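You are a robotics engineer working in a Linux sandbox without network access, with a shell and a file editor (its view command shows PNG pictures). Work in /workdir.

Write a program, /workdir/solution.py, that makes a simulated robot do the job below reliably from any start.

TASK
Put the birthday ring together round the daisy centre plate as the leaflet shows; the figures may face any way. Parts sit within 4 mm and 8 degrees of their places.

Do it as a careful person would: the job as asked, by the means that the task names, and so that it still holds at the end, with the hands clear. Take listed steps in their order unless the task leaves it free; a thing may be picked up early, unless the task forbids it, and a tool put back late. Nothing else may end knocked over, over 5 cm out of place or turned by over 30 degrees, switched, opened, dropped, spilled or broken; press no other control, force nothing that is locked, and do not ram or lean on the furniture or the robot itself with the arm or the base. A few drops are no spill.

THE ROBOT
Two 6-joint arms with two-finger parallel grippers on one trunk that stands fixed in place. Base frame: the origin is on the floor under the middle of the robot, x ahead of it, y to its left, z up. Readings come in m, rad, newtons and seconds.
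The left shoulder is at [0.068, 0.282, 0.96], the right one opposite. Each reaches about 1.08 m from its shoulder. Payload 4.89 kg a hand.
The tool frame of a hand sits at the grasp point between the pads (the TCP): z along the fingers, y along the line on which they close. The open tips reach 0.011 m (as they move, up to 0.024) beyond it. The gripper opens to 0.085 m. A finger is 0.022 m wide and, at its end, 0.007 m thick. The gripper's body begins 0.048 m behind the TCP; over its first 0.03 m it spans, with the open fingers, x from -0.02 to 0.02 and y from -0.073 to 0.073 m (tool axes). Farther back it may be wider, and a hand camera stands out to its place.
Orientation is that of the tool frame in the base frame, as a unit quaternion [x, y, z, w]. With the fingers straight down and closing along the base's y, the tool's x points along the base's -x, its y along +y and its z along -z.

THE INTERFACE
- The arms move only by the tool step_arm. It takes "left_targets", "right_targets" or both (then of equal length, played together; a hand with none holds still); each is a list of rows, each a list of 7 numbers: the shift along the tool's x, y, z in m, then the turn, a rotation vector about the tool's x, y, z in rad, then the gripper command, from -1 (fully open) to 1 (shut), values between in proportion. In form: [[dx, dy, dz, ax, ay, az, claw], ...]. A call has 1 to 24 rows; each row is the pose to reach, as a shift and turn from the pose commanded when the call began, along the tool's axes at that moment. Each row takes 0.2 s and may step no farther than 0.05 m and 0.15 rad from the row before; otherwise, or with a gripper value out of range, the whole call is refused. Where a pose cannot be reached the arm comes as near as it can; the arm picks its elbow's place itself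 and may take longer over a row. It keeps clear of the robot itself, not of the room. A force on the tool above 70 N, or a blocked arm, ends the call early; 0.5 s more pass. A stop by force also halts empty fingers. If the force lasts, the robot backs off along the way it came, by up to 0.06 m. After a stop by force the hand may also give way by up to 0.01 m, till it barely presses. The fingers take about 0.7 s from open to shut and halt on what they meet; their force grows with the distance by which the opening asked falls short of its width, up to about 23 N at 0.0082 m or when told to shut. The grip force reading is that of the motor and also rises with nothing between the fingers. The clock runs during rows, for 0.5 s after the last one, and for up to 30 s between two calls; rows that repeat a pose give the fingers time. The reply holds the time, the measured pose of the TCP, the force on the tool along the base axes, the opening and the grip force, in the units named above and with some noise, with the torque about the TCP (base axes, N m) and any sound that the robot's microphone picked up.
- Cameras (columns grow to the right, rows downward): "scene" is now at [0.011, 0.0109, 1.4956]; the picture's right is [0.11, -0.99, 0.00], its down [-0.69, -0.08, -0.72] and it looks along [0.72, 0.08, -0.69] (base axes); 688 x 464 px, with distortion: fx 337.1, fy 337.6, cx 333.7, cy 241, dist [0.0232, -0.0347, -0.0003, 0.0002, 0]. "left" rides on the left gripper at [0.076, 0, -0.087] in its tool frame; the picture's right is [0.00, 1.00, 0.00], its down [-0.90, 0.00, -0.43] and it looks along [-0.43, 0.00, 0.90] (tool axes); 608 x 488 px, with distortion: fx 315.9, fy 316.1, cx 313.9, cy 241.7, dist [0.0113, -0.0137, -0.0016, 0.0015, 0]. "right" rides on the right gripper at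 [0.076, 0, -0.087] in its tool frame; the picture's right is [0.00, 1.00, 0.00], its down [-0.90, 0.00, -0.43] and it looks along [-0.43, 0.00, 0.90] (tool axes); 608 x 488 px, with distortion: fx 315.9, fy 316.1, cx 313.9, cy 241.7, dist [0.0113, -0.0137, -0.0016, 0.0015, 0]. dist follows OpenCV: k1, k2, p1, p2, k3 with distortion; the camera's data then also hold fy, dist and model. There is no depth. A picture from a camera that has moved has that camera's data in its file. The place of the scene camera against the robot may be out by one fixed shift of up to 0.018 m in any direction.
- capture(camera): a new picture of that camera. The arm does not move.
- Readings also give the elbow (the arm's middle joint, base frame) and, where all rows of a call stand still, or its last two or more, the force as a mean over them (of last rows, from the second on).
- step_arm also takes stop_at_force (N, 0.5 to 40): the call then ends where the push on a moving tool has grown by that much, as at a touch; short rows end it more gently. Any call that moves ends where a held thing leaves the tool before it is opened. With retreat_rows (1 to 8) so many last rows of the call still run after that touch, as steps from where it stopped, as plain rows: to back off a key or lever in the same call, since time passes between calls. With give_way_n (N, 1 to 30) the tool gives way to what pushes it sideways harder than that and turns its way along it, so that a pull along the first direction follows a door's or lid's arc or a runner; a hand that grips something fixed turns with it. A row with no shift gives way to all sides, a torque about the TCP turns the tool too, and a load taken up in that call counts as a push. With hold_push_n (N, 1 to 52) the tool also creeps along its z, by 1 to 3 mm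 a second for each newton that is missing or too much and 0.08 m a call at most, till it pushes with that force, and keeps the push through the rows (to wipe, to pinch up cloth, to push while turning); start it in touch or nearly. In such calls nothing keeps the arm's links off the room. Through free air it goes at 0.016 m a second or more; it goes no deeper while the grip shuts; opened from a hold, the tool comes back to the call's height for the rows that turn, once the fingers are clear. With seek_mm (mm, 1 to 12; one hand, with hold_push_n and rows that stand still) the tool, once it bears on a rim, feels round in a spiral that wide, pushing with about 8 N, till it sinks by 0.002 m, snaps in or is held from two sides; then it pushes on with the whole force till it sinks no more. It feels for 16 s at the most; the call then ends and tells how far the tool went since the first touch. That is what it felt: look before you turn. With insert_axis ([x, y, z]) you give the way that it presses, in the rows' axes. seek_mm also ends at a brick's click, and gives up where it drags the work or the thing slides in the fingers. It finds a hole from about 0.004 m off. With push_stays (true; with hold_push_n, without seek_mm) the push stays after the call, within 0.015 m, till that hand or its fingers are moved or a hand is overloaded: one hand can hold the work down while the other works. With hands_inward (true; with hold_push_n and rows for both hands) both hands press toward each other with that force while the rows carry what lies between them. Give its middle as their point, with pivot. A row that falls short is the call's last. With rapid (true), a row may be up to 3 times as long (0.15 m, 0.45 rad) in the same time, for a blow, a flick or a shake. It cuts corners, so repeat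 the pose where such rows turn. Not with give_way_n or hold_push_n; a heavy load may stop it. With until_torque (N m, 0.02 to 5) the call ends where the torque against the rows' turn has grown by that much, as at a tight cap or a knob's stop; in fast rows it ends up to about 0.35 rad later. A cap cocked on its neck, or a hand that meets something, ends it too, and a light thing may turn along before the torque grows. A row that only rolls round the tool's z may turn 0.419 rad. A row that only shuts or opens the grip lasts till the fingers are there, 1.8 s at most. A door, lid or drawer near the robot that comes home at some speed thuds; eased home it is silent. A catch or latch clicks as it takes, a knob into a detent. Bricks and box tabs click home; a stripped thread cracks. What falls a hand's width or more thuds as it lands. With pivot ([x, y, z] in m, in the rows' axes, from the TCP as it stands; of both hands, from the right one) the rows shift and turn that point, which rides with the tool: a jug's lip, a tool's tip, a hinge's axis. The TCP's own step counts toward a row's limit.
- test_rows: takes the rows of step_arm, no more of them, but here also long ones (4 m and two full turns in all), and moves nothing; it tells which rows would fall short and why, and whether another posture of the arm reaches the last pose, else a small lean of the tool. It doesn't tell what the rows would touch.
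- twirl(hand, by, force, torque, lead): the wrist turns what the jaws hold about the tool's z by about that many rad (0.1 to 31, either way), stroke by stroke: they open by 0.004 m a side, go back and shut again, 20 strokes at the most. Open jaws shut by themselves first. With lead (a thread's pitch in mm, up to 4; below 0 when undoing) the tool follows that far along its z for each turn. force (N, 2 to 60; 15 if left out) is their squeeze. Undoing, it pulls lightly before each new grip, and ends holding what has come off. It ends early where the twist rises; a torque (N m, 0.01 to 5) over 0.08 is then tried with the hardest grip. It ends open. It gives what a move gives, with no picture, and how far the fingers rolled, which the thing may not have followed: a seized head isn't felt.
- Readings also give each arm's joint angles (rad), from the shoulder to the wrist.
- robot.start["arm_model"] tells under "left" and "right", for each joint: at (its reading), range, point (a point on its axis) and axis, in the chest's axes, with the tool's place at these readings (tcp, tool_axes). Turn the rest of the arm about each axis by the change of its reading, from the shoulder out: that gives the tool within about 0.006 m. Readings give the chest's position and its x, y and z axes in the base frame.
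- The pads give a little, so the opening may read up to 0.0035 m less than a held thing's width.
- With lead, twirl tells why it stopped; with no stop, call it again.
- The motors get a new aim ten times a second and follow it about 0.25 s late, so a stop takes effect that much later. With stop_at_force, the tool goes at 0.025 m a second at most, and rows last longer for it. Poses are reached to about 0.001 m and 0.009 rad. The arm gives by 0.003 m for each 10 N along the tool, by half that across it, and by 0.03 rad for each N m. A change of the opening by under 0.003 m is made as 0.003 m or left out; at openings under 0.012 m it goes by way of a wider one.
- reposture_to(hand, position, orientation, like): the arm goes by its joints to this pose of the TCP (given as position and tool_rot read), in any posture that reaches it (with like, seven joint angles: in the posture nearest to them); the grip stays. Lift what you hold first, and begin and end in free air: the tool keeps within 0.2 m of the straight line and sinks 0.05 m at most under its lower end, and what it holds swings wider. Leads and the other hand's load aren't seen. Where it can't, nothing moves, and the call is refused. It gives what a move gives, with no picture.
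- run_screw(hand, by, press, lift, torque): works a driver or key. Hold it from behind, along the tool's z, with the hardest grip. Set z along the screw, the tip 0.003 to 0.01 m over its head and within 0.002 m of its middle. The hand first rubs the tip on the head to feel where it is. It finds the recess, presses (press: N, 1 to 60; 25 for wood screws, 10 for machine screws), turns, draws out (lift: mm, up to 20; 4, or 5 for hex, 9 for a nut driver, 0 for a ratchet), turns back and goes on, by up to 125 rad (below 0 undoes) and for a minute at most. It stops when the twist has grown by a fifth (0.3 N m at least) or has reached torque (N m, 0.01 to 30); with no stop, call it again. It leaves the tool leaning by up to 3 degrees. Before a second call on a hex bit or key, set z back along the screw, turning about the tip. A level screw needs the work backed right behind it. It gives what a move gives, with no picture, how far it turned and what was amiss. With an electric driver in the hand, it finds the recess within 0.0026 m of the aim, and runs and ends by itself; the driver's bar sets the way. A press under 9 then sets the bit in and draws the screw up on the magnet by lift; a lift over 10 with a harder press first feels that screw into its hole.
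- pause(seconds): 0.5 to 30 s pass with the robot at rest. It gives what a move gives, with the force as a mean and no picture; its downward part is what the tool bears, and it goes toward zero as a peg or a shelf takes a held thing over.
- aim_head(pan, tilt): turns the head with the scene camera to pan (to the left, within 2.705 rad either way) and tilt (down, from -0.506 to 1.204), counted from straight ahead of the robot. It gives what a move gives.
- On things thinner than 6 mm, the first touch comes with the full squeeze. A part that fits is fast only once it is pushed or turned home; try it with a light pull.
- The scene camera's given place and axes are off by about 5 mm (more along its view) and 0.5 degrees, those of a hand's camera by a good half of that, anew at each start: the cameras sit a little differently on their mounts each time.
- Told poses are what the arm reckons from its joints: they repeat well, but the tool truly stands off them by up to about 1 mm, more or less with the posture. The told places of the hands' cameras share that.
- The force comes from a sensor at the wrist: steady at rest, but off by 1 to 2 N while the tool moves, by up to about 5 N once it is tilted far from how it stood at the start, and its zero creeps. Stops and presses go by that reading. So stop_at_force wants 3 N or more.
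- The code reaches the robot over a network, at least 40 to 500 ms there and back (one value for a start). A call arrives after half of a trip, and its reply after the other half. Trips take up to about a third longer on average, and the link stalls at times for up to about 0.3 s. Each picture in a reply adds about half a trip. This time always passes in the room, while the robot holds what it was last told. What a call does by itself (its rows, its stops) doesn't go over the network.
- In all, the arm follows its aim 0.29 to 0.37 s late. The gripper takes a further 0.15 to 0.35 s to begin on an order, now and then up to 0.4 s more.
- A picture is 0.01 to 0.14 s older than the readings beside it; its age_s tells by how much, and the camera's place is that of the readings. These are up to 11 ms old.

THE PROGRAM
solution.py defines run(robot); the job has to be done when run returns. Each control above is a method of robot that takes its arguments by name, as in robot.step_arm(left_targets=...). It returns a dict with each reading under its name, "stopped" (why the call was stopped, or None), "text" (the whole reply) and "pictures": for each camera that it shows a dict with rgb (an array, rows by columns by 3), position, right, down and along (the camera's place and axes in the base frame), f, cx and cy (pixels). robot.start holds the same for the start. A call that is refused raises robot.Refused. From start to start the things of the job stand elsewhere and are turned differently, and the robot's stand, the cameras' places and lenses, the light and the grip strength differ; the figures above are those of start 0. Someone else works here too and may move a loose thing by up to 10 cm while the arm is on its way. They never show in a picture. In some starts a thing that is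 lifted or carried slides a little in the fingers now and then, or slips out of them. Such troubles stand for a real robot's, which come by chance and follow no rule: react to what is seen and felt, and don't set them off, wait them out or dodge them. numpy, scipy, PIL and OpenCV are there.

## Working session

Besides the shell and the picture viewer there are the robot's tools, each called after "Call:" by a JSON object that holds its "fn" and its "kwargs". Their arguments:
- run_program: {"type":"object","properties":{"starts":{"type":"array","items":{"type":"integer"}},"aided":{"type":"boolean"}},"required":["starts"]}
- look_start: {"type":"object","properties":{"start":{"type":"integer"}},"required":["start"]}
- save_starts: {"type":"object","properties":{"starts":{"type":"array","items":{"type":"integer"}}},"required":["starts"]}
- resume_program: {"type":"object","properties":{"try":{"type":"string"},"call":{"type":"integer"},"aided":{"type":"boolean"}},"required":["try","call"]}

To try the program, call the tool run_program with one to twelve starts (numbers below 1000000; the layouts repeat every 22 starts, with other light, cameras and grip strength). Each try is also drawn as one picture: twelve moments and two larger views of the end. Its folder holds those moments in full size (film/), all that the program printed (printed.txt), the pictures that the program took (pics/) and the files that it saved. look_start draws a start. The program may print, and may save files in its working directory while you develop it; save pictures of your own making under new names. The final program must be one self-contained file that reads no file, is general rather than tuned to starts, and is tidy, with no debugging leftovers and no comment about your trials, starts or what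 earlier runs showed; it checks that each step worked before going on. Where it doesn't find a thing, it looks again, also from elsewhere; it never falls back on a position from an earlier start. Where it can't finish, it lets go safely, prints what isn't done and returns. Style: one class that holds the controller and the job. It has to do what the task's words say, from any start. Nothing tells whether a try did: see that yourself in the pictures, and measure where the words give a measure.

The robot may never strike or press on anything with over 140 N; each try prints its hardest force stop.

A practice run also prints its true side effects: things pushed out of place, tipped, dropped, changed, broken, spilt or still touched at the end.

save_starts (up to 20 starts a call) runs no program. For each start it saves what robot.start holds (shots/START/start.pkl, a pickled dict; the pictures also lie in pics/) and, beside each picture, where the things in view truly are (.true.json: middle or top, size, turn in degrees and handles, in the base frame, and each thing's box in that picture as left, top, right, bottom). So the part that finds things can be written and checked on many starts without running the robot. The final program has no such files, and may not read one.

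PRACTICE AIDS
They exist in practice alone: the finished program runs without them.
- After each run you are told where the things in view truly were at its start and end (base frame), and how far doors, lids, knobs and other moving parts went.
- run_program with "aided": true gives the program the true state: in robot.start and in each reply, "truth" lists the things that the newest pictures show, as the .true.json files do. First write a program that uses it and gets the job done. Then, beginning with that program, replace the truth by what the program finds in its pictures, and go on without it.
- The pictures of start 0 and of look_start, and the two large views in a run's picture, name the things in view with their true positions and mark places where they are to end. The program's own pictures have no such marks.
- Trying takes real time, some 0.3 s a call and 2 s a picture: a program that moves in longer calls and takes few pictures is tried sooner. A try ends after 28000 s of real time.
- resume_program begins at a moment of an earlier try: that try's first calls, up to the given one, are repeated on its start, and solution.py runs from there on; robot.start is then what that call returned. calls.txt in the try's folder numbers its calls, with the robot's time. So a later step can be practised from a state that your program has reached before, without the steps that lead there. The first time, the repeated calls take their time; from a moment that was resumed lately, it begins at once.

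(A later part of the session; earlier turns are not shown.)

Call:
{"fn": "run_program", "kwargs": {"starts": [0,1,2,3,4,5,6,7,8,9]}}

```text
start 0: the program ran to its end; ended at 47 s after 24 calls; force stops 0; side effects: none; picture: runs/011_start0/film.png
truly, at the start (base frame, m): daisy centre plate middle [0.881, 0.132, 0.75], turned -176.0 degrees; green ring piece middle [0.85, 0.345, 0.75], turned 0.0 degrees; brass candle holder middle [0.624, -0.163, 0.752], turned 109.0 degrees; cream candle middle [0.808, -0.073, 0.779], turned -85.0 degrees; heart figure middle [0.729, -0.014, 0.764], turned 161.0 degrees; yellow ring piece middle [0.656, 0.367, 0.75], turned 1.0 degrees; brass candle holder middle [0.662, 0.187, 0.752], turned -7.0 degrees; cream candle middle [0.813, -0.126, 0.779], turned -85.0 degrees; daisy figure middle [0.883, -0.117, 0.767], turned -20.0 degrees; orange ring piece middle [0.977, 0.347, 0.75], turned -5.0 degrees; brass candle holder middle [0.757, 0.04, 0.752], turned -52.0 degrees; cream candle middle [0.818, -0.179, 0.779], turned -85.0 degrees; ladybird figure middle [0.916, -0.173, 0.77], turned 109.0 degrees; blue ring piece middle [0.759, 0.354, 0.75], turned 0.0 degrees; brass candle holder middle [0.924, -0.274, 0.752], turned 61.0 degrees; cream candle middle [0.822, -0.232, 0.779], turned -85.0 degrees
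truly, at the end (base frame, m): daisy centre plate middle [0.881, 0.132, 0.75], turned -176.0 degrees; green ring piece middle [0.85, 0.345, 0.75], turned 0.0 degrees; brass candle holder middle [0.624, -0.163, 0.752], turned 109.0 degrees; cream candle middle [0.808, -0.073, 0.779], turned -85.0 degrees; heart figure middle [0.729, -0.014, 0.764], turned 161.0 degrees; yellow ring piece middle [0.656, 0.367, 0.75], turned 1.0 degrees; brass candle holder middle [0.662, 0.187, 0.752], turned -7.0 degrees; cream candle middle [0.813, -0.126, 0.779], turned -85.0 degrees; daisy figure middle [0.883, -0.117, 0.767], turned -20.0 degrees; orange ring piece middle [0.977, 0.347, 0.75], turned -5.0 degrees; brass candle holder middle [0.757, 0.04, 0.752], turned -52.0 degrees; cream candle middle [0.818, -0.179, 0.779], turned -85.0 degrees; ladybird figure middle [0.916, -0.173, 0.77], turned 109.0 degrees; blue ring piece middle [0.759, 0.354, 0.75], turned 0.0 degrees; brass candle holder middle [0.924, -0.274, 0.752], turned 61.0 degrees; cream candle middle [0.822, -0.232, 0.779], turned -85.0 degrees

start 1: the program ran to its end; ended at 46 s after 24 calls; force stops 0; side effects: none; picture: runs/011_start1/film.png
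truly, at the start (base frame, m): daisy centre plate middle [0.756, 0.13, 0.75], turned -5.0 degrees; green ring piece middle [0.933, 0.228, 0.75], turned -10.0 degrees; brass candle holder middle [0.966, 0.057, 0.752], turned 86.0 degrees; cream candle middle [0.857, -0.066, 0.779], turned -90.0 degrees; heart figure middle [0.864, 0.006, 0.764], turned -175.0 degrees; yellow ring piece middle [0.666, 0.363, 0.75], turned -1.0 degrees; brass candle holder middle [0.678, -0.263, 0.752], turned 114.0 degrees; cream candle middle [0.857, -0.119, 0.779], turned -90.0 degrees; daisy figure middle [0.831, -0.289, 0.767], turned 80.0 degrees; orange ring piece middle [1.01, 0.382, 0.75], turned 96.0 degrees; brass candle holder middle [0.717, 0.004, 0.752], turned 17.0 degrees; cream candle middle [0.857, -0.172, 0.779], turned -90.0 degrees; ladybird figure middle [0.64, -0.086, 0.77], turned -17.0 degrees; blue ring piece middle [0.8, 0.37, 0.75], turned 19.0 degrees; brass candle holder middle [0.92, -0.132, 0.752], turned 71.0 degrees; cream candle middle [0.857, -0.225, 0.779], turned -90.0 degrees
truly, at the end (base frame, m): daisy centre plate middle [0.756, 0.13, 0.75], turned -5.0 degrees; green ring piece middle [0.933, 0.228, 0.75], turned -10.0 degrees; brass candle holder middle [0.966, 0.057, 0.752], turned 86.0 degrees; cream candle middle [0.857, -0.066, 0.779], turned -90.0 degrees; heart figure middle [0.864, 0.006, 0.764], turned -175.0 degrees; yellow ring piece middle [0.666, 0.363, 0.75], turned -1.0 degrees; brass candle holder middle [0.678, -0.263, 0.752], turned 114.0 degrees; cream candle middle [0.857, -0.119, 0.779], turned -90.0 degrees; daisy figure middle [0.831, -0.289, 0.767], turned 80.0 degrees; orange ring piece middle [1.01, 0.382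, 0.75], turned 96.0 degrees; brass candle holder middle [0.717, 0.004, 0.752], turned 17.0 degrees; cream candle middle [0.857, -0.172, 0.779], turned -90.0 degrees; ladybird figure middle [0.64, -0.086, 0.77], turned -17.0 degrees; blue ring piece middle [0.8, 0.37, 0.75], turned 19.0 degrees; brass candle holder middle [0.92, -0.132, 0.752], turned 71.0 degrees; cream candle middle [0.857, -0.225, 0.779], turned -90.0 degrees

start 2: the program ran to its end; ended at 41 s after 24 calls; force stops 0; side effects: none; picture: runs/011_start2/film.png
truly, at the start (base frame, m): daisy centre plate middle [0.692, 0.112, 0.75], turned -170.0 degrees; green ring piece middle [0.787, 0.361, 0.75], turned 172.0 degrees; brass candle holder middle [0.614, -0.106, 0.752], turned -82.0 degrees; cream candle middle [0.857, -0.066, 0.779], turned -90.0 degrees; heart figure middle [0.959, -0.087, 0.764], turned 128.0 degrees; yellow ring piece middle [0.687, 0.393, 0.75], turned 3.0 degrees; brass candle holder middle [0.684, -0.092, 0.752], turned 76.0 degrees; cream candle middle [0.857, -0.119, 0.779], turned -90.0 degrees; daisy figure middle [0.887, 0.015, 0.767], turned -155.0 degrees; orange ring piece middle [0.96, 0.377, 0.75], turned 167.0 degrees; brass candle holder middle [0.651, -0.265, 0.752], turned -10.0 degrees; cream candle middle [0.857, -0.172, 0.779], turned -90.0 degrees; ladybird figure middle [1.014, -0.001, 0.77], turned 53.0 degrees; blue ring piece middle [0.899, 0.124, 0.75], turned -87.0 degrees; brass candle holder middle [0.663, -0.021, 0.752], turned 157.0 degrees; cream candle middle [0.857, -0.225, 0.779], turned -90.0 degrees
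truly, at the end (base frame, m): daisy centre plate middle [0.692, 0.112, 0.75], turned -170.0 degrees; green ring piece middle [0.787, 0.361, 0.75], turned 172.0 degrees; brass candle holder middle [0.614, -0.106, 0.752], turned -82.0 degrees; cream candle middle [0.857, -0.066, 0.779], turned -90.0 degrees; heart figure middle [0.959, -0.087, 0.764], turned 128.0 degrees; yellow ring piece middle [0.687, 0.393, 0.75], turned 3.0 degrees; brass candle holder middle [0.684, -0.092, 0.752], turned 76.0 degrees; cream candle middle [0.857, -0.119, 0.779], turned -90.0 degrees; daisy figure middle [0.887, 0.015, 0.767], turned -155.0 degrees; orange ring piece middle [0.96, 0.377, 0.75], turned 167.0 degrees; brass candle holder middle [0.651, -0.265, 0.752], turned -10.0 degrees; cream candle middle [0.857, -0.172, 0.779], turned -90.0 degrees; ladybird figure middle [1.014, -0.001, 0.77], turned 53.0 degrees; blue ring piece middle [0.899, 0.124, 0.75], turned -87.0 degrees; brass candle holder middle [0.663, -0.021, 0.752], turned 157.0 degrees; cream candle middle [0.857, -0.225, 0.779], turned -90.0 degrees

start 3: the program ran to its end; ended at 42 s after 24 calls; force stops 0; side effects: none; picture: runs/011_start3/film.png
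truly, at the start (base frame, m): daisy centre plate middle [0.75, 0.1, 0.75], turned -12.0 degrees; green ring piece middle [0.857, 0.314, 0.75], turned -4.0 degrees; brass candle holder middle [0.95, 0.056, 0.752], turned 122.0 degrees; cream candle middle [0.831, -0.053, 0.779], turned -83.0 degrees; heart figure middle [0.954, -0.29, 0.764], turned 22.0 degrees; yellow ring piece middle [0.665, 0.36, 0.75], turned 7.0 degrees; brass candle holder middle [0.63, -0.172, 0.752], turned -46.0 degrees; cream candle middle [0.837, -0.106, 0.779], turned -83.0 degrees; daisy figure middle [0.752, -0.306, 0.767], turned 163.0 degrees; orange ring piece middle [0.979, 0.27, 0.75], turned -164.0 degrees; brass candle holder middle [0.625, -0.107, 0.752], turned 64.0 degrees; cream candle middle [0.844, -0.158, 0.779], turned -83.0 degrees; ladybird figure middle [0.902, 0.137, 0.77], turned -167.0 degrees; blue ring piece middle [0.764, 0.345, 0.75], turned 0.0 degrees; brass candle holder middle [1.041, -0.236, 0.752], turned -56.0 degrees; cream candle middle [0.85, -0.211, 0.779], turned -83.0 degrees
truly, at the end (base frame, m): daisy centre plate middle [0.75, 0.1, 0.75], turned -12.0 degrees; green ring piece middle [0.857, 0.314, 0.75], turned -4.0 degrees; brass candle holder middle [0.95, 0.056, 0.752], turned 122.0 degrees; cream candle middle [0.831, -0.053, 0.779], turned -83.0 degrees; heart figure middle [0.954, -0.29, 0.764], turned 22.0 degrees; yellow ring piece middle [0.665, 0.36, 0.75], turned 7.0 degrees; brass candle holder middle [0.63, -0.172, 0.752], turned -46.0 degrees; cream candle middle [0.837, -0.106, 0.779], turned -83.0 degrees; daisy figure middle [0.752, -0.306, 0.767], turned 163.0 degrees; orange ring piece middle [0.979, 0.27, 0.75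], turned -164.0 degrees; brass candle holder middle [0.625, -0.107, 0.752], turned 64.0 degrees; cream candle middle [0.844, -0.158, 0.779], turned -83.0 degrees; ladybird figure middle [0.902, 0.137, 0.77], turned -167.0 degrees; blue ring piece middle [0.764, 0.345, 0.75], turned 0.0 degrees; brass candle holder middle [1.041, -0.236, 0.752], turned -56.0 degrees; cream candle middle [0.85, -0.211, 0.779], turned -83.0 degrees

start 4: the program ran to its end; ended at 42 s after 24 calls; force stops 0; side effects: none; picture: runs/011_start4/film.png
truly, at the start (base frame, m): daisy centre plate middle [0.858, 0.109, 0.75], turned 120.0 degrees; green ring piece middle [0.85, 0.345, 0.75], turned 0.0 degrees; brass candle holder middle [1.013, -0.072, 0.752], turned -95.0 degrees; cream candle middle [0.796, -0.064, 0.779], turned -96.0 degrees; heart figure middle [0.66, 0.036, 0.764], turned 105.0 degrees; yellow ring piece middle [0.655, 0.346, 0.75], turned -2.0 degrees; brass candle holder middle [0.873, -0.167, 0.752], turned 105.0 degrees; cream candle middle [0.79, -0.116, 0.779], turned -96.0 degrees; daisy figure middle [0.901, -0.113, 0.767], turned -82.0 degrees; orange ring piece middle [0.973, 0.334, 0.75], turned 10.0 degrees; brass candle holder middle [0.616, 0.129, 0.752], turned 147.0 degrees; cream candle middle [0.784, -0.169, 0.779], turned -96.0 degrees; ladybird figure middle [1.006, -0.186, 0.77], turned 77.0 degrees; blue ring piece middle [0.746, 0.365, 0.75], turned 3.0 degrees; brass candle holder middle [0.715, 0.069, 0.752], turned 165.0 degrees; cream candle middle [0.778, -0.222, 0.779], turned -96.0 degrees
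truly, at the end (base frame, m): daisy centre plate middle [0.858, 0.109, 0.75], turned 120.0 degrees; green ring piece middle [0.85, 0.345, 0.75], turned 0.0 degrees; brass candle holder middle [1.013, -0.072, 0.752], turned -95.0 degrees; cream candle middle [0.796, -0.064, 0.779], turned -96.0 degrees; heart figure middle [0.66, 0.036, 0.764], turned 105.0 degrees; yellow ring piece middle [0.655, 0.346, 0.75], turned -2.0 degrees; brass candle holder middle [0.873, -0.167, 0.752], turned 105.0 degrees; cream candle middle [0.79, -0.116, 0.779], turned -96.0 degrees; daisy figure middle [0.901, -0.113, 0.767], turned -82.0 degrees; orange ring piece middle [0.973, 0.334, 0.75], turned 10.0 degrees; brass candle holder middle [0.616, 0.129, 0.752], turned 147.0 degrees; cream candle middle [0.784, -0.169, 0.779], turned -96.0 degrees; ladybird figure middle [1.006, -0.186, 0.77], turned 77.0 degrees; blue ring piece middle [0.746, 0.365, 0.75], turned 3.0 degrees; brass candle holder middle [0.715, 0.069, 0.752], turned 165.0 degrees; cream candle middle [0.778, -0.222, 0.779], turned -96.0 degrees

start 5: the program ran to its end; ended at 39 s after 24 calls; force stops 0; side effects: none; picture: runs/011_start5/film.png
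truly, at the start (base frame, m): daisy centre plate middle [0.894, 0.147, 0.75], turned 179.0 degrees; green ring piece middle [0.9, 0.345, 0.75], turned 0.0 degrees; brass candle holder middle [0.715, 0.13, 0.752], turned -89.0 degrees; cream candle middle [0.907, -0.066, 0.779], turned -90.0 degrees; heart figure middle [0.764, 0.007, 0.764], turned 40.0 degrees; yellow ring piece middle [0.723, 0.375, 0.75], turned 3.0 degrees; brass candle holder middle [0.71, -0.179, 0.752], turned -80.0 degrees; cream candle middle [0.907, -0.119, 0.779], turned -90.0 degrees; daisy figure middle [1.037, -0.041, 0.767], turned -59.0 degrees; orange ring piece middle [1.032, 0.335, 0.75], turned -4.0 degrees; brass candle holder middle [0.702, 0.08, 0.752], turned 8.0 degrees; cream candle middle [0.907, -0.172, 0.779], turned -90.0 degrees; ladybird figure middle [0.731, 0.217, 0.77], turned -27.0 degrees; blue ring piece middle [0.813, 0.368, 0.75], turned 179.0 degrees; brass candle holder middle [0.763, 0.067, 0.752], turned -56.0 degrees; cream candle middle [0.907, -0.225, 0.779], turned -90.0 degrees
truly, at the end (base frame, m): daisy centre plate middle [0.894, 0.147, 0.75], turned 179.0 degrees; green ring piece middle [0.9, 0.345, 0.75], turned 0.0 degrees; brass candle holder middle [0.715, 0.13, 0.752], turned -89.0 degrees; cream candle middle [0.907, -0.066, 0.779], turned -90.0 degrees; heart figure middle [0.764, 0.007, 0.764], turned 40.0 degrees; yellow ring piece middle [0.723, 0.375, 0.75], turned 3.0 degrees; brass candle holder middle [0.71, -0.179, 0.752], turned -80.0 degrees; cream candle middle [0.907, -0.119, 0.779], turned -90.0 degrees; daisy figure middle [1.037, -0.041, 0.767], turned -59.0 degrees; orange ring piece middle [1.032, 0.335, 0.75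], turned -4.0 degrees; brass candle holder middle [0.702, 0.08, 0.752], turned 8.0 degrees; cream candle middle [0.907, -0.172, 0.779], turned -90.0 degrees; ladybird figure middle [0.731, 0.217, 0.77], turned -27.0 degrees; blue ring piece middle [0.813, 0.368, 0.75], turned 179.0 degrees; brass candle holder middle [0.763, 0.067, 0.752], turned -56.0 degrees; cream candle middle [0.907, -0.225, 0.779], turned -90.0 degrees

start 6: the program ran to its end; ended at 49 s after 24 calls; force stops 0; side effects: none; picture: runs/011_start6/film.png
truly, at the start (base frame, m): daisy centre plate middle [0.833, 0.079, 0.75], turned -84.0 degrees; green ring piece middle [0.875, 0.331, 0.75], turned -8.0 degrees; brass candle holder middle [0.836, -0.318, 0.752], turned -70.0 degrees; cream candle middle [0.833, -0.096, 0.779], turned -107.0 degrees; heart figure middle [0.945, 0.219, 0.764], turned 99.0 degrees; yellow ring piece middle [0.661, 0.359, 0.75], turned 177.0 degrees; brass candle holder middle [0.656, 0.202, 0.752], turned 124.0 degrees; cream candle middle [0.818, -0.146, 0.779], turned -107.0 degrees; daisy figure middle [0.967, 0.007, 0.767], turned 148.0 degrees; orange ring piece middle [0.987, 0.411, 0.75], turned -175.0 degrees; brass candle holder middle [0.68, 0.022, 0.752], turned 12.0 degrees; cream candle middle [0.803, -0.197, 0.779], turned -107.0 degrees; ladybird figure middle [0.782, 0.216, 0.77], turned -100.0 degrees; blue ring piece middle [0.764, 0.345, 0.75], turned 0.0 degrees; brass candle holder middle [0.62, 0.061, 0.752], turned -163.0 degrees; cream candle middle [0.788, -0.248, 0.779], turned -107.0 degrees
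truly, at the end (base frame, m): daisy centre plate middle [0.833, 0.079, 0.75], turned -84.0 degrees; green ring piece middle [0.875, 0.331, 0.75], turned -8.0 degrees; brass candle holder middle [0.836, -0.318, 0.752], turned -70.0 degrees; cream candle middle [0.833, -0.096, 0.779], turned -107.0 degrees; heart figure middle [0.945, 0.219, 0.764], turned 99.0 degrees; yellow ring piece middle [0.661, 0.359, 0.75], turned 177.0 degrees; brass candle holder middle [0.656, 0.202, 0.752], turned 124.0 degrees; cream candle middle [0.818, -0.146, 0.779], turned -107.0 degrees; daisy figure middle [0.967, 0.007, 0.767], turned 148.0 degrees; orange ring piece middle [0.987, 0.411, 0.75], turned -175.0 degrees; brass candle holder middle [0.68, 0.022, 0.752], turned 12.0 degrees; cream candle middle [0.803, -0.197, 0.779], turned -107.0 degrees; ladybird figure middle [0.782, 0.216, 0.77], turned -100.0 degrees; blue ring piece middle [0.764, 0.345, 0.75], turned 0.0 degrees; brass candle holder middle [0.62, 0.061, 0.752], turned -163.0 degrees; cream candle middle [0.788, -0.248, 0.779], turned -107.0 degrees

start 7: the program ran to its end; ended at 39 s after 24 calls; force stops 0; side effects: none; picture: runs/011_start7/film.png
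truly, at the start (base frame, m): daisy centre plate middle [0.85, 0.141, 0.75], turned -179.0 degrees; green ring piece middle [0.664, 0.185, 0.75], turned 28.0 degrees; brass candle holder middle [0.672, -0.053, 0.752], turned 41.0 degrees; cream candle middle [0.857, -0.016, 0.779], turned -90.0 degrees; heart figure middle [0.773, -0.227, 0.764], turned -95.0 degrees; yellow ring piece middle [0.66, 0.395, 0.75], turned 174.0 degrees; brass candle holder middle [0.952, -0.076, 0.752], turned -65.0 degrees; cream candle middle [0.857, -0.069, 0.779], turned -90.0 degrees; daisy figure middle [0.979, 0.101, 0.767], turned 61.0 degrees; orange ring piece middle [0.902, 0.395, 0.75], turned 45.0 degrees; brass candle holder middle [0.945, -0.012, 0.752], turned 60.0 degrees; cream candle middle [0.857, -0.122, 0.779], turned -90.0 degrees; ladybird figure middle [0.643, 0.012, 0.77], turned -143.0 degrees; blue ring piece middle [0.756, 0.417, 0.75], turned 1.0 degrees; brass candle holder middle [0.824, -0.248, 0.752], turned 107.0 degrees; cream candle middle [0.857, -0.175, 0.779], turned -90.0 degrees
truly, at the end (base frame, m): daisy centre plate middle [0.85, 0.141, 0.75], turned -179.0 degrees; green ring piece middle [0.664, 0.185, 0.75], turned 28.0 degrees; brass candle holder middle [0.672, -0.053, 0.752], turned 41.0 degrees; cream candle middle [0.857, -0.016, 0.779], turned -90.0 degrees; heart figure middle [0.773, -0.227, 0.764], turned -95.0 degrees; yellow ring piece middle [0.66, 0.395, 0.75], turned 174.0 degrees; brass candle holder middle [0.952, -0.076, 0.752], turned -65.0 degrees; cream candle middle [0.857, -0.069, 0.779], turned -90.0 degrees; daisy figure middle [0.979, 0.101, 0.767], turned 61.0 degrees; orange ring piece middle [0.902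, 0.395, 0.75], turned 45.0 degrees; brass candle holder middle [0.945, -0.012, 0.752], turned 60.0 degrees; cream candle middle [0.857, -0.122, 0.779], turned -90.0 degrees; ladybird figure middle [0.643, 0.012, 0.77], turned -143.0 degrees; blue ring piece middle [0.756, 0.417, 0.75], turned 1.0 degrees; brass candle holder middle [0.824, -0.248, 0.752], turned 107.0 degrees; cream candle middle [0.857, -0.175, 0.779], turned -90.0 degrees

start 8: the program ran to its end; ended at 44 s after 24 calls; force stops 0; side effects: none; picture: runs/011_start8/film.png
truly, at the start (base frame, m): daisy centre plate middle [0.932, 0.182, 0.75], turned 178.0 degrees; green ring piece middle [0.86, 0.375, 0.75], turned -6.0 degrees; brass candle holder middle [0.716, -0.255, 0.752], turned 79.0 degrees; cream candle middle [0.879, 0.026, 0.779], turned -83.0 degrees; heart figure middle [0.738, 0.167, 0.764], turned -77.0 degrees; yellow ring piece middle [0.671, 0.284, 0.75], turned 4.0 degrees; brass candle holder middle [0.656, 0.089, 0.752], turned -109.0 degrees; cream candle middle [0.886, -0.027, 0.779], turned -83.0 degrees; daisy figure middle [0.771, -0.283, 0.767], turned -81.0 degrees; orange ring piece middle [1.003, 0.382, 0.75], turned 15.0 degrees; brass candle holder middle [0.694, -0.143, 0.752], turned 67.0 degrees; cream candle middle [0.893, -0.08, 0.779], turned -83.0 degrees; ladybird figure middle [0.683, -0.076, 0.77], turned -172.0 degrees; blue ring piece middle [0.764, 0.345, 0.75], turned 0.0 degrees; brass candle holder middle [0.912, -0.226, 0.752], turned 7.0 degrees; cream candle middle [0.899, -0.132, 0.779], turned -83.0 degrees
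truly, at the end (base frame, m): daisy centre plate middle [0.932, 0.182, 0.75], turned 178.0 degrees; green ring piece middle [0.86, 0.375, 0.75], turned -6.0 degrees; brass candle holder middle [0.716, -0.255, 0.752], turned 79.0 degrees; cream candle middle [0.879, 0.026, 0.779], turned -83.0 degrees; heart figure middle [0.738, 0.167, 0.764], turned -77.0 degrees; yellow ring piece middle [0.671, 0.284, 0.75], turned 4.0 degrees; brass candle holder middle [0.656, 0.089, 0.752], turned -109.0 degrees; cream candle middle [0.886, -0.027, 0.779], turned -83.0 degrees; daisy figure middle [0.771, -0.283, 0.767], turned -81.0 degrees; orange ring piece middle [1.003, 0.382, 0.75], turned 15.0 degrees; brass candle holder middle [0.694, -0.143, 0.752], turned 67.0 degrees; cream candle middle [0.893, -0.08, 0.779], turned -83.0 degrees; ladybird figure middle [0.683, -0.076, 0.77], turned -172.0 degrees; blue ring piece middle [0.764, 0.345, 0.75], turned 0.0 degrees; brass candle holder middle [0.912, -0.226, 0.752], turned 7.0 degrees; cream candle middle [0.899, -0.132, 0.779], turned -83.0 degrees

start 9: the program ran to its end; ended at 38 s after 24 calls; force stops 0; side effects: none; picture: runs/011_start9/film.png
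truly, at the start (base frame, m): daisy centre plate middle [0.708, 0.142, 0.75], turned 171.0 degrees; green ring piece middle [0.903, 0.196, 0.75], turned -137.0 degrees; brass candle holder middle [1.037, -0.149, 0.752], turned 106.0 degrees; cream candle middle [0.857, -0.066, 0.779], turned -90.0 degrees; heart figure middle [0.795, -0.303, 0.764], turned -120.0 degrees; yellow ring piece middle [0.69, 0.425, 0.75], turned -67.0 degrees; brass candle holder middle [0.7, -0.008, 0.752], turned -37.0 degrees; cream candle middle [0.857, -0.119, 0.779], turned -90.0 degrees; daisy figure middle [0.807, 0.018, 0.767], turned -159.0 degrees; orange ring piece middle [0.962, 0.391, 0.75], turned 4.0 degrees; brass candle holder middle [0.88, 0.066, 0.752], turned -109.0 degrees; cream candle middle [0.857, -0.172, 0.779], turned -90.0 degrees; ladybird figure middle [0.918, -0.032, 0.77], turned 100.0 degrees; blue ring piece middle [0.842, 0.398, 0.75], turned -3.0 degrees; brass candle holder middle [0.652, -0.112, 0.752], turned -8.0 degrees; cream candle middle [0.857, -0.225, 0.779], turned -90.0 degrees
truly, at the end (base frame, m): daisy centre plate middle [0.708, 0.142, 0.75], turned 171.0 degrees; green ring piece middle [0.903, 0.196, 0.75], turned -137.0 degrees; brass candle holder middle [1.037, -0.149, 0.752], turned 106.0 degrees; cream candle middle [0.857, -0.066, 0.779], turned -90.0 degrees; heart figure middle [0.795, -0.303, 0.764], turned -120.0 degrees; yellow ring piece middle [0.69, 0.425, 0.75], turned -67.0 degrees; brass candle holder middle [0.7, -0.008, 0.752], turned -37.0 degrees; cream candle middle [0.857, -0.119, 0.779], turned -90.0 degrees; daisy figure middle [0.807, 0.018, 0.767], turned -159.0 degrees; orange ring piece middle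 [0.962, 0.391, 0.75], turned 4.0 degrees; brass candle holder middle [0.88, 0.066, 0.752], turned -109.0 degrees; cream candle middle [0.857, -0.172, 0.779], turned -90.0 degrees; ladybird figure middle [0.918, -0.032, 0.77], turned 100.0 degrees; blue ring piece middle [0.842, 0.398, 0.75], turned -3.0 degrees; brass candle holder middle [0.652, -0.112, 0.752], turned -8.0 degrees; cream candle middle [0.857, -0.225, 0.779], turned -90.0 degrees
```

```bash
cd /workdir; ls runs
```

```text
002_start1
003_start0
004_start0
005_start0
006_start0
007_start0
008_start0
009_start0
010_start0
011_start0
011_start1
011_start2
011_start3
011_start4
011_start5
011_start6
011_start7
011_start8
011_start9
```

```bash
cd /workdir; ls; ls w runs; cat solution.py; cat w/base.py w/dev.py w/tile.py; tail -n 20 runs/011_start0/printed.txt
```

```text
pics
runs
shots
solution.py
start0
w
runs:
002_start1
003_start0
004_start0
005_start0
006_start0
007_start0
008_start0
009_start0
010_start0
011_start0
011_start1
011_start2
011_start3
011_start4
011_start5
011_start6
011_start7
011_start8
011_start9

w:
a.png
b.png
base.py
dev.py
kin0.py
leaf0.png
leaf1.png
m0.png
m1.py
m12.png
m16.png
m2.py
m3.py
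m4.png
m4.py
m5.py
m6.py
m8.png
mont.py
t.py
tile.py
x1.npy
x3.npy
import numpy as np, cv2, pickle
from scipy.spatial.transform import Rotation as Rot

def down(yaw=0.0, pitch=0.0):
    """yaw 0: tool x along base -x (camera toward robot, looking away)."""
    R = np.diag([-1.0, 1.0, -1.0])
    return Rot.from_euler('z', yaw).as_matrix() @ Rot.from_euler('y', -pitch).as_matrix() @ R

class B:
    def __init__(s, robot):
        s.r = robot; s.last = robot.start
        s.p = {h: np.array(s.last[h+'_position']) for h in ('left','right')}
        s.R = {h: Rot.from_quat(s.last[h+'_tool_rot']).as_matrix() for h in ('left','right')}
        s.g = {'left': -1.0, 'right': -1.0}
        s.n = 0
    def move(s, h, p=None, R=None, g=None, step=0.04, rs=0.12, hold=0, **kw):
        p = s.p[h] if p is None else np.array(p, float); R = s.R[h] if R is None else R
        g = s.g[h] if g is None else g
        p0, R0 = s.p[h], s.R[h]
        rv = Rot.from_matrix(R0.T @ R).as_rotvec()
        n = max(1, int(np.ceil(max(np.linalg.norm(p-p0)/step, np.linalg.norm(rv)/rs))))
        poses = [(p0+(p-p0)*k/n, R0 @ Rot.from_rotvec(rv*k/n).as_matrix()) for k in range(1, n+1)] + [(p,R)]*hold
        for i in range(0, len(poses), 24):
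            ch = poses[i:i+24]
            rows = [[*(s.R[h].T @ (q-s.p[h])), *Rot.from_matrix(s.R[h].T @ Q).as_rotvec(), g] for q, Q in ch]
            s.last = s.r.step_arm(**{h+'_targets': [[float(v) for v in r] for r in rows]}, **kw)
            s.p[h], s.R[h] = ch[-1]
            if s.last['stopped']:
                print('STOP', s.last['stopped'])
                s.p[h] = np.array(s.last[h+'_position']); s.R[h] = Rot.from_quat(s.last[h+'_tool_rot']).as_matrix()
                break
        s.g[h] = g
        return s.last
    def snap(s, cam, name):
        r = s.r.capture(camera=cam)
        pic = r['pictures'][cam]
        pickle.dump({'pic': pic, 'truth': r.get('truth'), 'last': {k:v for k,v in s.last.items() if k!='pictures'}}, open(f'{name}.pkl','wb'))
        cv2.imwrite(f'{name}.png', pic['rgb'][..., ::-1])
        return r

SURVEY={'left':[(0.64,0.27,1.13,0,0),(0.76,0.27,1.08,0,0.2),(0.80,0.32,1.06,-1.57,0),(0.78,0.12,1.06,1.57,0.25),(0.93,0.17,1.03,2.6,-0.15)],
 'right':[(0.64,-0.15,1.13,0,0),(0.76,-0.15,1.08,0,0.2),(0.80,-0.30,1.06,1.57,0),(0.76,0.05,1.06,-1.57,0.25),(0.9,-0.1,1.03,-2.3,-0.15)]}
def run(robot):
    b = B(robot)
    b.move('right',[0.5,-0.45,1.03])
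    for h in ('left','right'):
        y0=0
        for k,(x,y,z,yaw,t) in enumerate(SURVEY[h]):
            R=down(yaw,t); p=np.array([x,y,z])-R@[0.076,0,-0.087]
            if abs(yaw-y0)>2.5: b.move(h,(p+b.p[h])/2,down((yaw+y0)/2),rs=0.145)
            b.move(h,p,R,hold=1,rs=0.145,step=0.048); y0=yaw
            if 'out of reach' in b.last['text']: print('short',h,k)
            b.snap(h,f's_{h}{k}')
        if h=='left': b.move(h,[0.5,0.3,1.03],down(0.5),rs=0.145,step=0.048)
import numpy as np, cv2, pickle
from scipy.spatial.transform import Rotation as Rot

def down(yaw=0.0, pitch=0.0):
    """yaw 0: tool x along base -x (camera toward robot, looking away)."""
    R = np.diag([-1.0, 1.0, -1.0])
    return Rot.from_euler('z', yaw).as_matrix() @ Rot.from_euler('y', -pitch).as_matrix() @ R

class B:
    def __init__(s, robot):
        s.r = robot; s.last = robot.start
        s.p = {h: np.array(s.last[h+'_position']) for h in ('left','right')}
        s.R = {h: Rot.from_quat(s.last[h+'_tool_rot']).as_matrix() for h in ('left','right')}
        s.g = {'left': -1.0, 'right': -1.0}
        s.n = 0
    def move(s, h, p=None, R=None, g=None, step=0.04, rs=0.12, hold=0, **kw):
        p = s.p[h] if p is None else np.array(p, float); R = s.R[h] if R is None else R
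        g = s.g[h] if g is None else g
        p0, R0 = s.p[h], s.R[h]
        rv = Rot.from_matrix(R0.T @ R).as_rotvec()
        n = max(1, int(np.ceil(max(np.linalg.norm(p-p0)/step, np.linalg.norm(rv)/rs))))
        poses = [(p0+(p-p0)*k/n, R0 @ Rot.from_rotvec(rv*k/n).as_matrix()) for k in range(1, n+1)] + [(p,R)]*hold
        for i in range(0, len(poses), 24):
            ch = poses[i:i+24]
            rows = [[*(s.R[h].T @ (q-s.p[h])), *Rot.from_matrix(s.R[h].T @ Q).as_rotvec(), g] for q, Q in ch]
            s.last = s.r.step_arm(**{h+'_targets': [[float(v) for v in r] for r in rows]}, **kw)
            s.p[h], s.R[h] = ch[-1]
            if s.last['stopped']:
                print('STOP', s.last['stopped'])
                s.p[h] = np.array(s.last[h+'_position']); s.R[h] = Rot.from_quat(s.last[h+'_tool_rot']).as_matrix()
                break
        s.g[h] = g
        return s.last
    def snap(s, cam, name):
        r = s.r.capture(camera=cam)
        pic = r['pictures'][cam]
        pickle.dump({'pic': pic, 'truth': r.get('truth'), 'last': {k:v for k,v in s.last.items() if k!='pictures'}}, open(f'{name}.pkl','wb'))
        cv2.imwrite(f'{name}.png', pic['rgb'][..., ::-1])
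        return r
import numpy as np, cv2, pickle
from scipy.spatial.transform import Rotation as Rot
from scipy.optimize import least_squares
from scipy.ndimage import map_coordinates, gaussian_filter1d
np.set_printoptions(precision=4,suppress=True,linewidth=150)
a=np.arcsin(0.4305); MOUNT=np.array([[0,-np.cos(a),-np.sin(a)],[1,0,0],[0,-np.sin(a),np.cos(a)]])
def load(f):
    d=pickle.load(open(f,'rb')); p=d['pic']
    C=np.c_[p['right'],p['down'],p['along']]; U,_,V=np.linalg.svd(C); C=U@V
    return dict(img=p['rgb'].astype(np.float32),C=C,c=np.array(p['position']),T=C@MOUNT.T,K=(p['f'],p['fy'],p['cx'],p['cy']),d=p['dist'],last=d['last'],name=f)
def cam(v,cal):
    return v['c']+v['T']@cal[:3], v['T']@Rot.from_rotvec(cal[3:6]).as_matrix()@MOUNT
def proj(v,cal,P,dk=None):
    c,C=cam(v,cal); Q=(P-c)@C; x=Q[...,0]/Q[...,2]; y=Q[...,1]/Q[...,2]
    k1,k2,p1,p2,k3=v['d']; r=x*x+y*y; g=1+k1*r+k2*r*r
    fx,fy,cx,cy=v['K']
    if dk is not None: fx,fy,cx,cy=fx*(1+dk[0]),fy*(1+dk[0]),cx+dk[1]*316,cy+dk[2]*316
    return np.stack([fx*(x*g+2*p1*x*y+p2*(r+2*x*x))+cx, fy*(y*g+p1*(r+2*y*y)+2*p2*x*y)+cy],-1)
def seg(a,b,n,m=0.12):
    t=np.linspace(m,1-m,n)[:,None]; a=np.array(a,float);b=np.array(b,float)
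    return a+(b-a)*t, np.tile((b-a)/np.linalg.norm(b-a),(n,1))
def arc(c,r,a0,a1,n):
    t=a0+(a1-a0)*(np.arange(n)+.5)/n; s=np.sign(a1-a0)
    return np.array(c)+r*np.c_[np.cos(t),np.sin(t),0*t], s*np.c_[-np.sin(t),np.cos(t),0*t]
def cat(l): return np.vstack([x[0] for x in l]),np.vstack([x[1] for x in l]),np.concatenate([[i]*len(x[0]) for i,x in enumerate(l)])
def edges(v,uv,n,rng):
    s=np.arange(-rng-2,rng+2.01,0.25); t=np.c_[-n[:,1],n[:,0]]
    pts=uv[:,None,None]+s[None,:,None,None]*n[:,None,None]+np.array([-1,0,1])[None,None,:,None]*t[:,None,None]
    pr=np.stack([map_coordinates(v['img'][...,k],[pts[...,1],pts[...,0]],order=1,mode='nearest').mean(2) for k in range(3)],-1)
    g=np.linalg.norm(gaussian_filter1d(pr,2.5,axis=1,order=1),axis=-1)*4
    w=g*np.exp(-.5*(s/(rng*0.8))**2)*(abs(s)<=rng); pk=np.zeros_like(g,bool); pk[:,1:-1]=(g[:,1:-1]>=g[:,2:])&(g[:,1:-1]>g[:,:-2])
    i=np.clip((w*pk).argmax(1),1,len(s)-2); r=np.arange(len(uv))
    a,b,c=g[r,i-1],g[r,i],g[r,i+1]; off=s[i]+0.25*0.5*(a-c)/np.minimum(a-2*b+c,-1e-6)
    ok=(b>6)&pk[r,i]&(uv[:,0]>5)&(uv[:,0]<602)&(uv[:,1]>5)&(uv[:,1]<482)
    return uv+off[:,None]*n, ok
def fit(views,model,x0,sig,rngs=(12,8,5,3,2,2),mask=None):
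    """model(x,v)->(uvfun(P), P,T,ids,vis)"""
    x=x0.copy(); free=sig>0
    for rng in rngs:
        obs=[]
        for v in views:
            f,P,T,ids,vis=model(x,v); uv=f(P); t=f(P+T*1e-4)-uv; t/=np.linalg.norm(t,axis=1)[:,None]; n=np.c_[t[:,1],-t[:,0]]
            e,ok=edges(v,uv,n,rng); ok&=vis
            if mask: ok&=mask(v,uv)
            obs.append((e,n,ok,ids))
        def res(z):
            y=x0.copy(); y[free]+=z*sig[free]; o=[]
            for v,(e,n,ok,ids) in zip(views,obs):
                f,P,*_=model(y,v); o.append(((f(P)-e)*n).sum(1)[ok])
            return np.concatenate(o+[z*0.3])
        r=least_squares(res,((x-x0)[free]/sig[free]),loss='cauchy',f_scale=max(0.25,rng/8),max_nfev=15)
        x=x0.copy(); x[free]+=r.x*sig[free]
    out=[]
    for v,(e,n,ok,ids) in zip(views,obs):
        f,P,*_=model(x,v); d=((f(P)-e)*n).sum(1); out.append((d,ok,ids,f(P)))
    return x,out
def draw(v,uv,ok,fn,sc=4,pad=12):
    lo=np.maximum(uv.min(0).astype(int)-pad,0); hi=np.minimum(uv.max(0).astype(int)+pad,[607,487])
    im=cv2.resize(v['img'][lo[1]:hi[1],lo[0]:hi[0],::-1].astype(np.uint8),None,fx=sc,fy=sc,interpolation=cv2.INTER_CUBIC)
    for p,o in zip(uv,ok): cv2.circle(im,tuple(int(round(t*16)) for t in (p-lo+.5)*sc-.5),20,(0,0,255) if o else (255,0,255),-1,cv2.LINE_AA,4)
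    cv2.imwrite(fn,im)
def rz(a): return Rot.from_euler('z',a).as_matrix()
def rect(v,cal,ctr,yaw,half,res,fn=None):
    g=np.arange(-half,half,res)+res/2; X,Y=np.meshgrid(g,-g); P=np.stack([X,Y,0*X],-1)@rz(yaw).T+ctr
    uv=proj(v,cal,P).astype(np.float32); im=cv2.remap(v['img'],uv[...,0],uv[...,1],cv2.INTER_CUBIC).clip(0,255).astype(np.uint8)
    if fn: cv2.imwrite(fn,im[...,::-1])
    return im
import cv2,sys,numpy as np
out=sys.argv[1]; cols=int(sys.argv[2]); sc=float(sys.argv[3]); fs=sys.argv[4:]
ims=[]
for f in fs:
    im=cv2.imread(f)
    im=cv2.resize(im,None,fx=sc,fy=sc,interpolation=cv2.INTER_CUBIC if sc>1 else cv2.INTER_AREA)
    cv2.putText(im,f.split('/')[-1],(5,18),0,0.55,(0,0,255),2); ims.append(im)
h=max(i.shape[0] for i in ims); w=max(i.shape[1] for i in ims)
rows=(len(ims)+cols-1)//cols
o=np.zeros((rows*h,cols*w,3),np.uint8)
for k,i in enumerate(ims): o[k//cols*h:k//cols*h+i.shape[0],k%cols*w:k%cols*w+i.shape[1]]=i
cv2.imwrite(out,o)
```

```bash
cd /workdir; grep -c short runs/011_start*/printed.txt; python w/tile.py /tmp/t.png 4 0.75 runs/011_start3/s_left{0,1,2,3,4}.png runs/011_start3/s_right{0,1,2,3,4}.png shots/3/pics/000_scene.png
```

```text
runs/011_start0/printed.txt:0
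runs/011_start1/printed.txt:0
runs/011_start2/printed.txt:0
runs/011_start3/printed.txt:0
runs/011_start4/printed.txt:0
runs/011_start5/printed.txt:0
runs/011_start6/printed.txt:0
runs/011_start7/printed.txt:0
runs/011_start8/printed.txt:0
runs/011_start9/printed.txt:0
```

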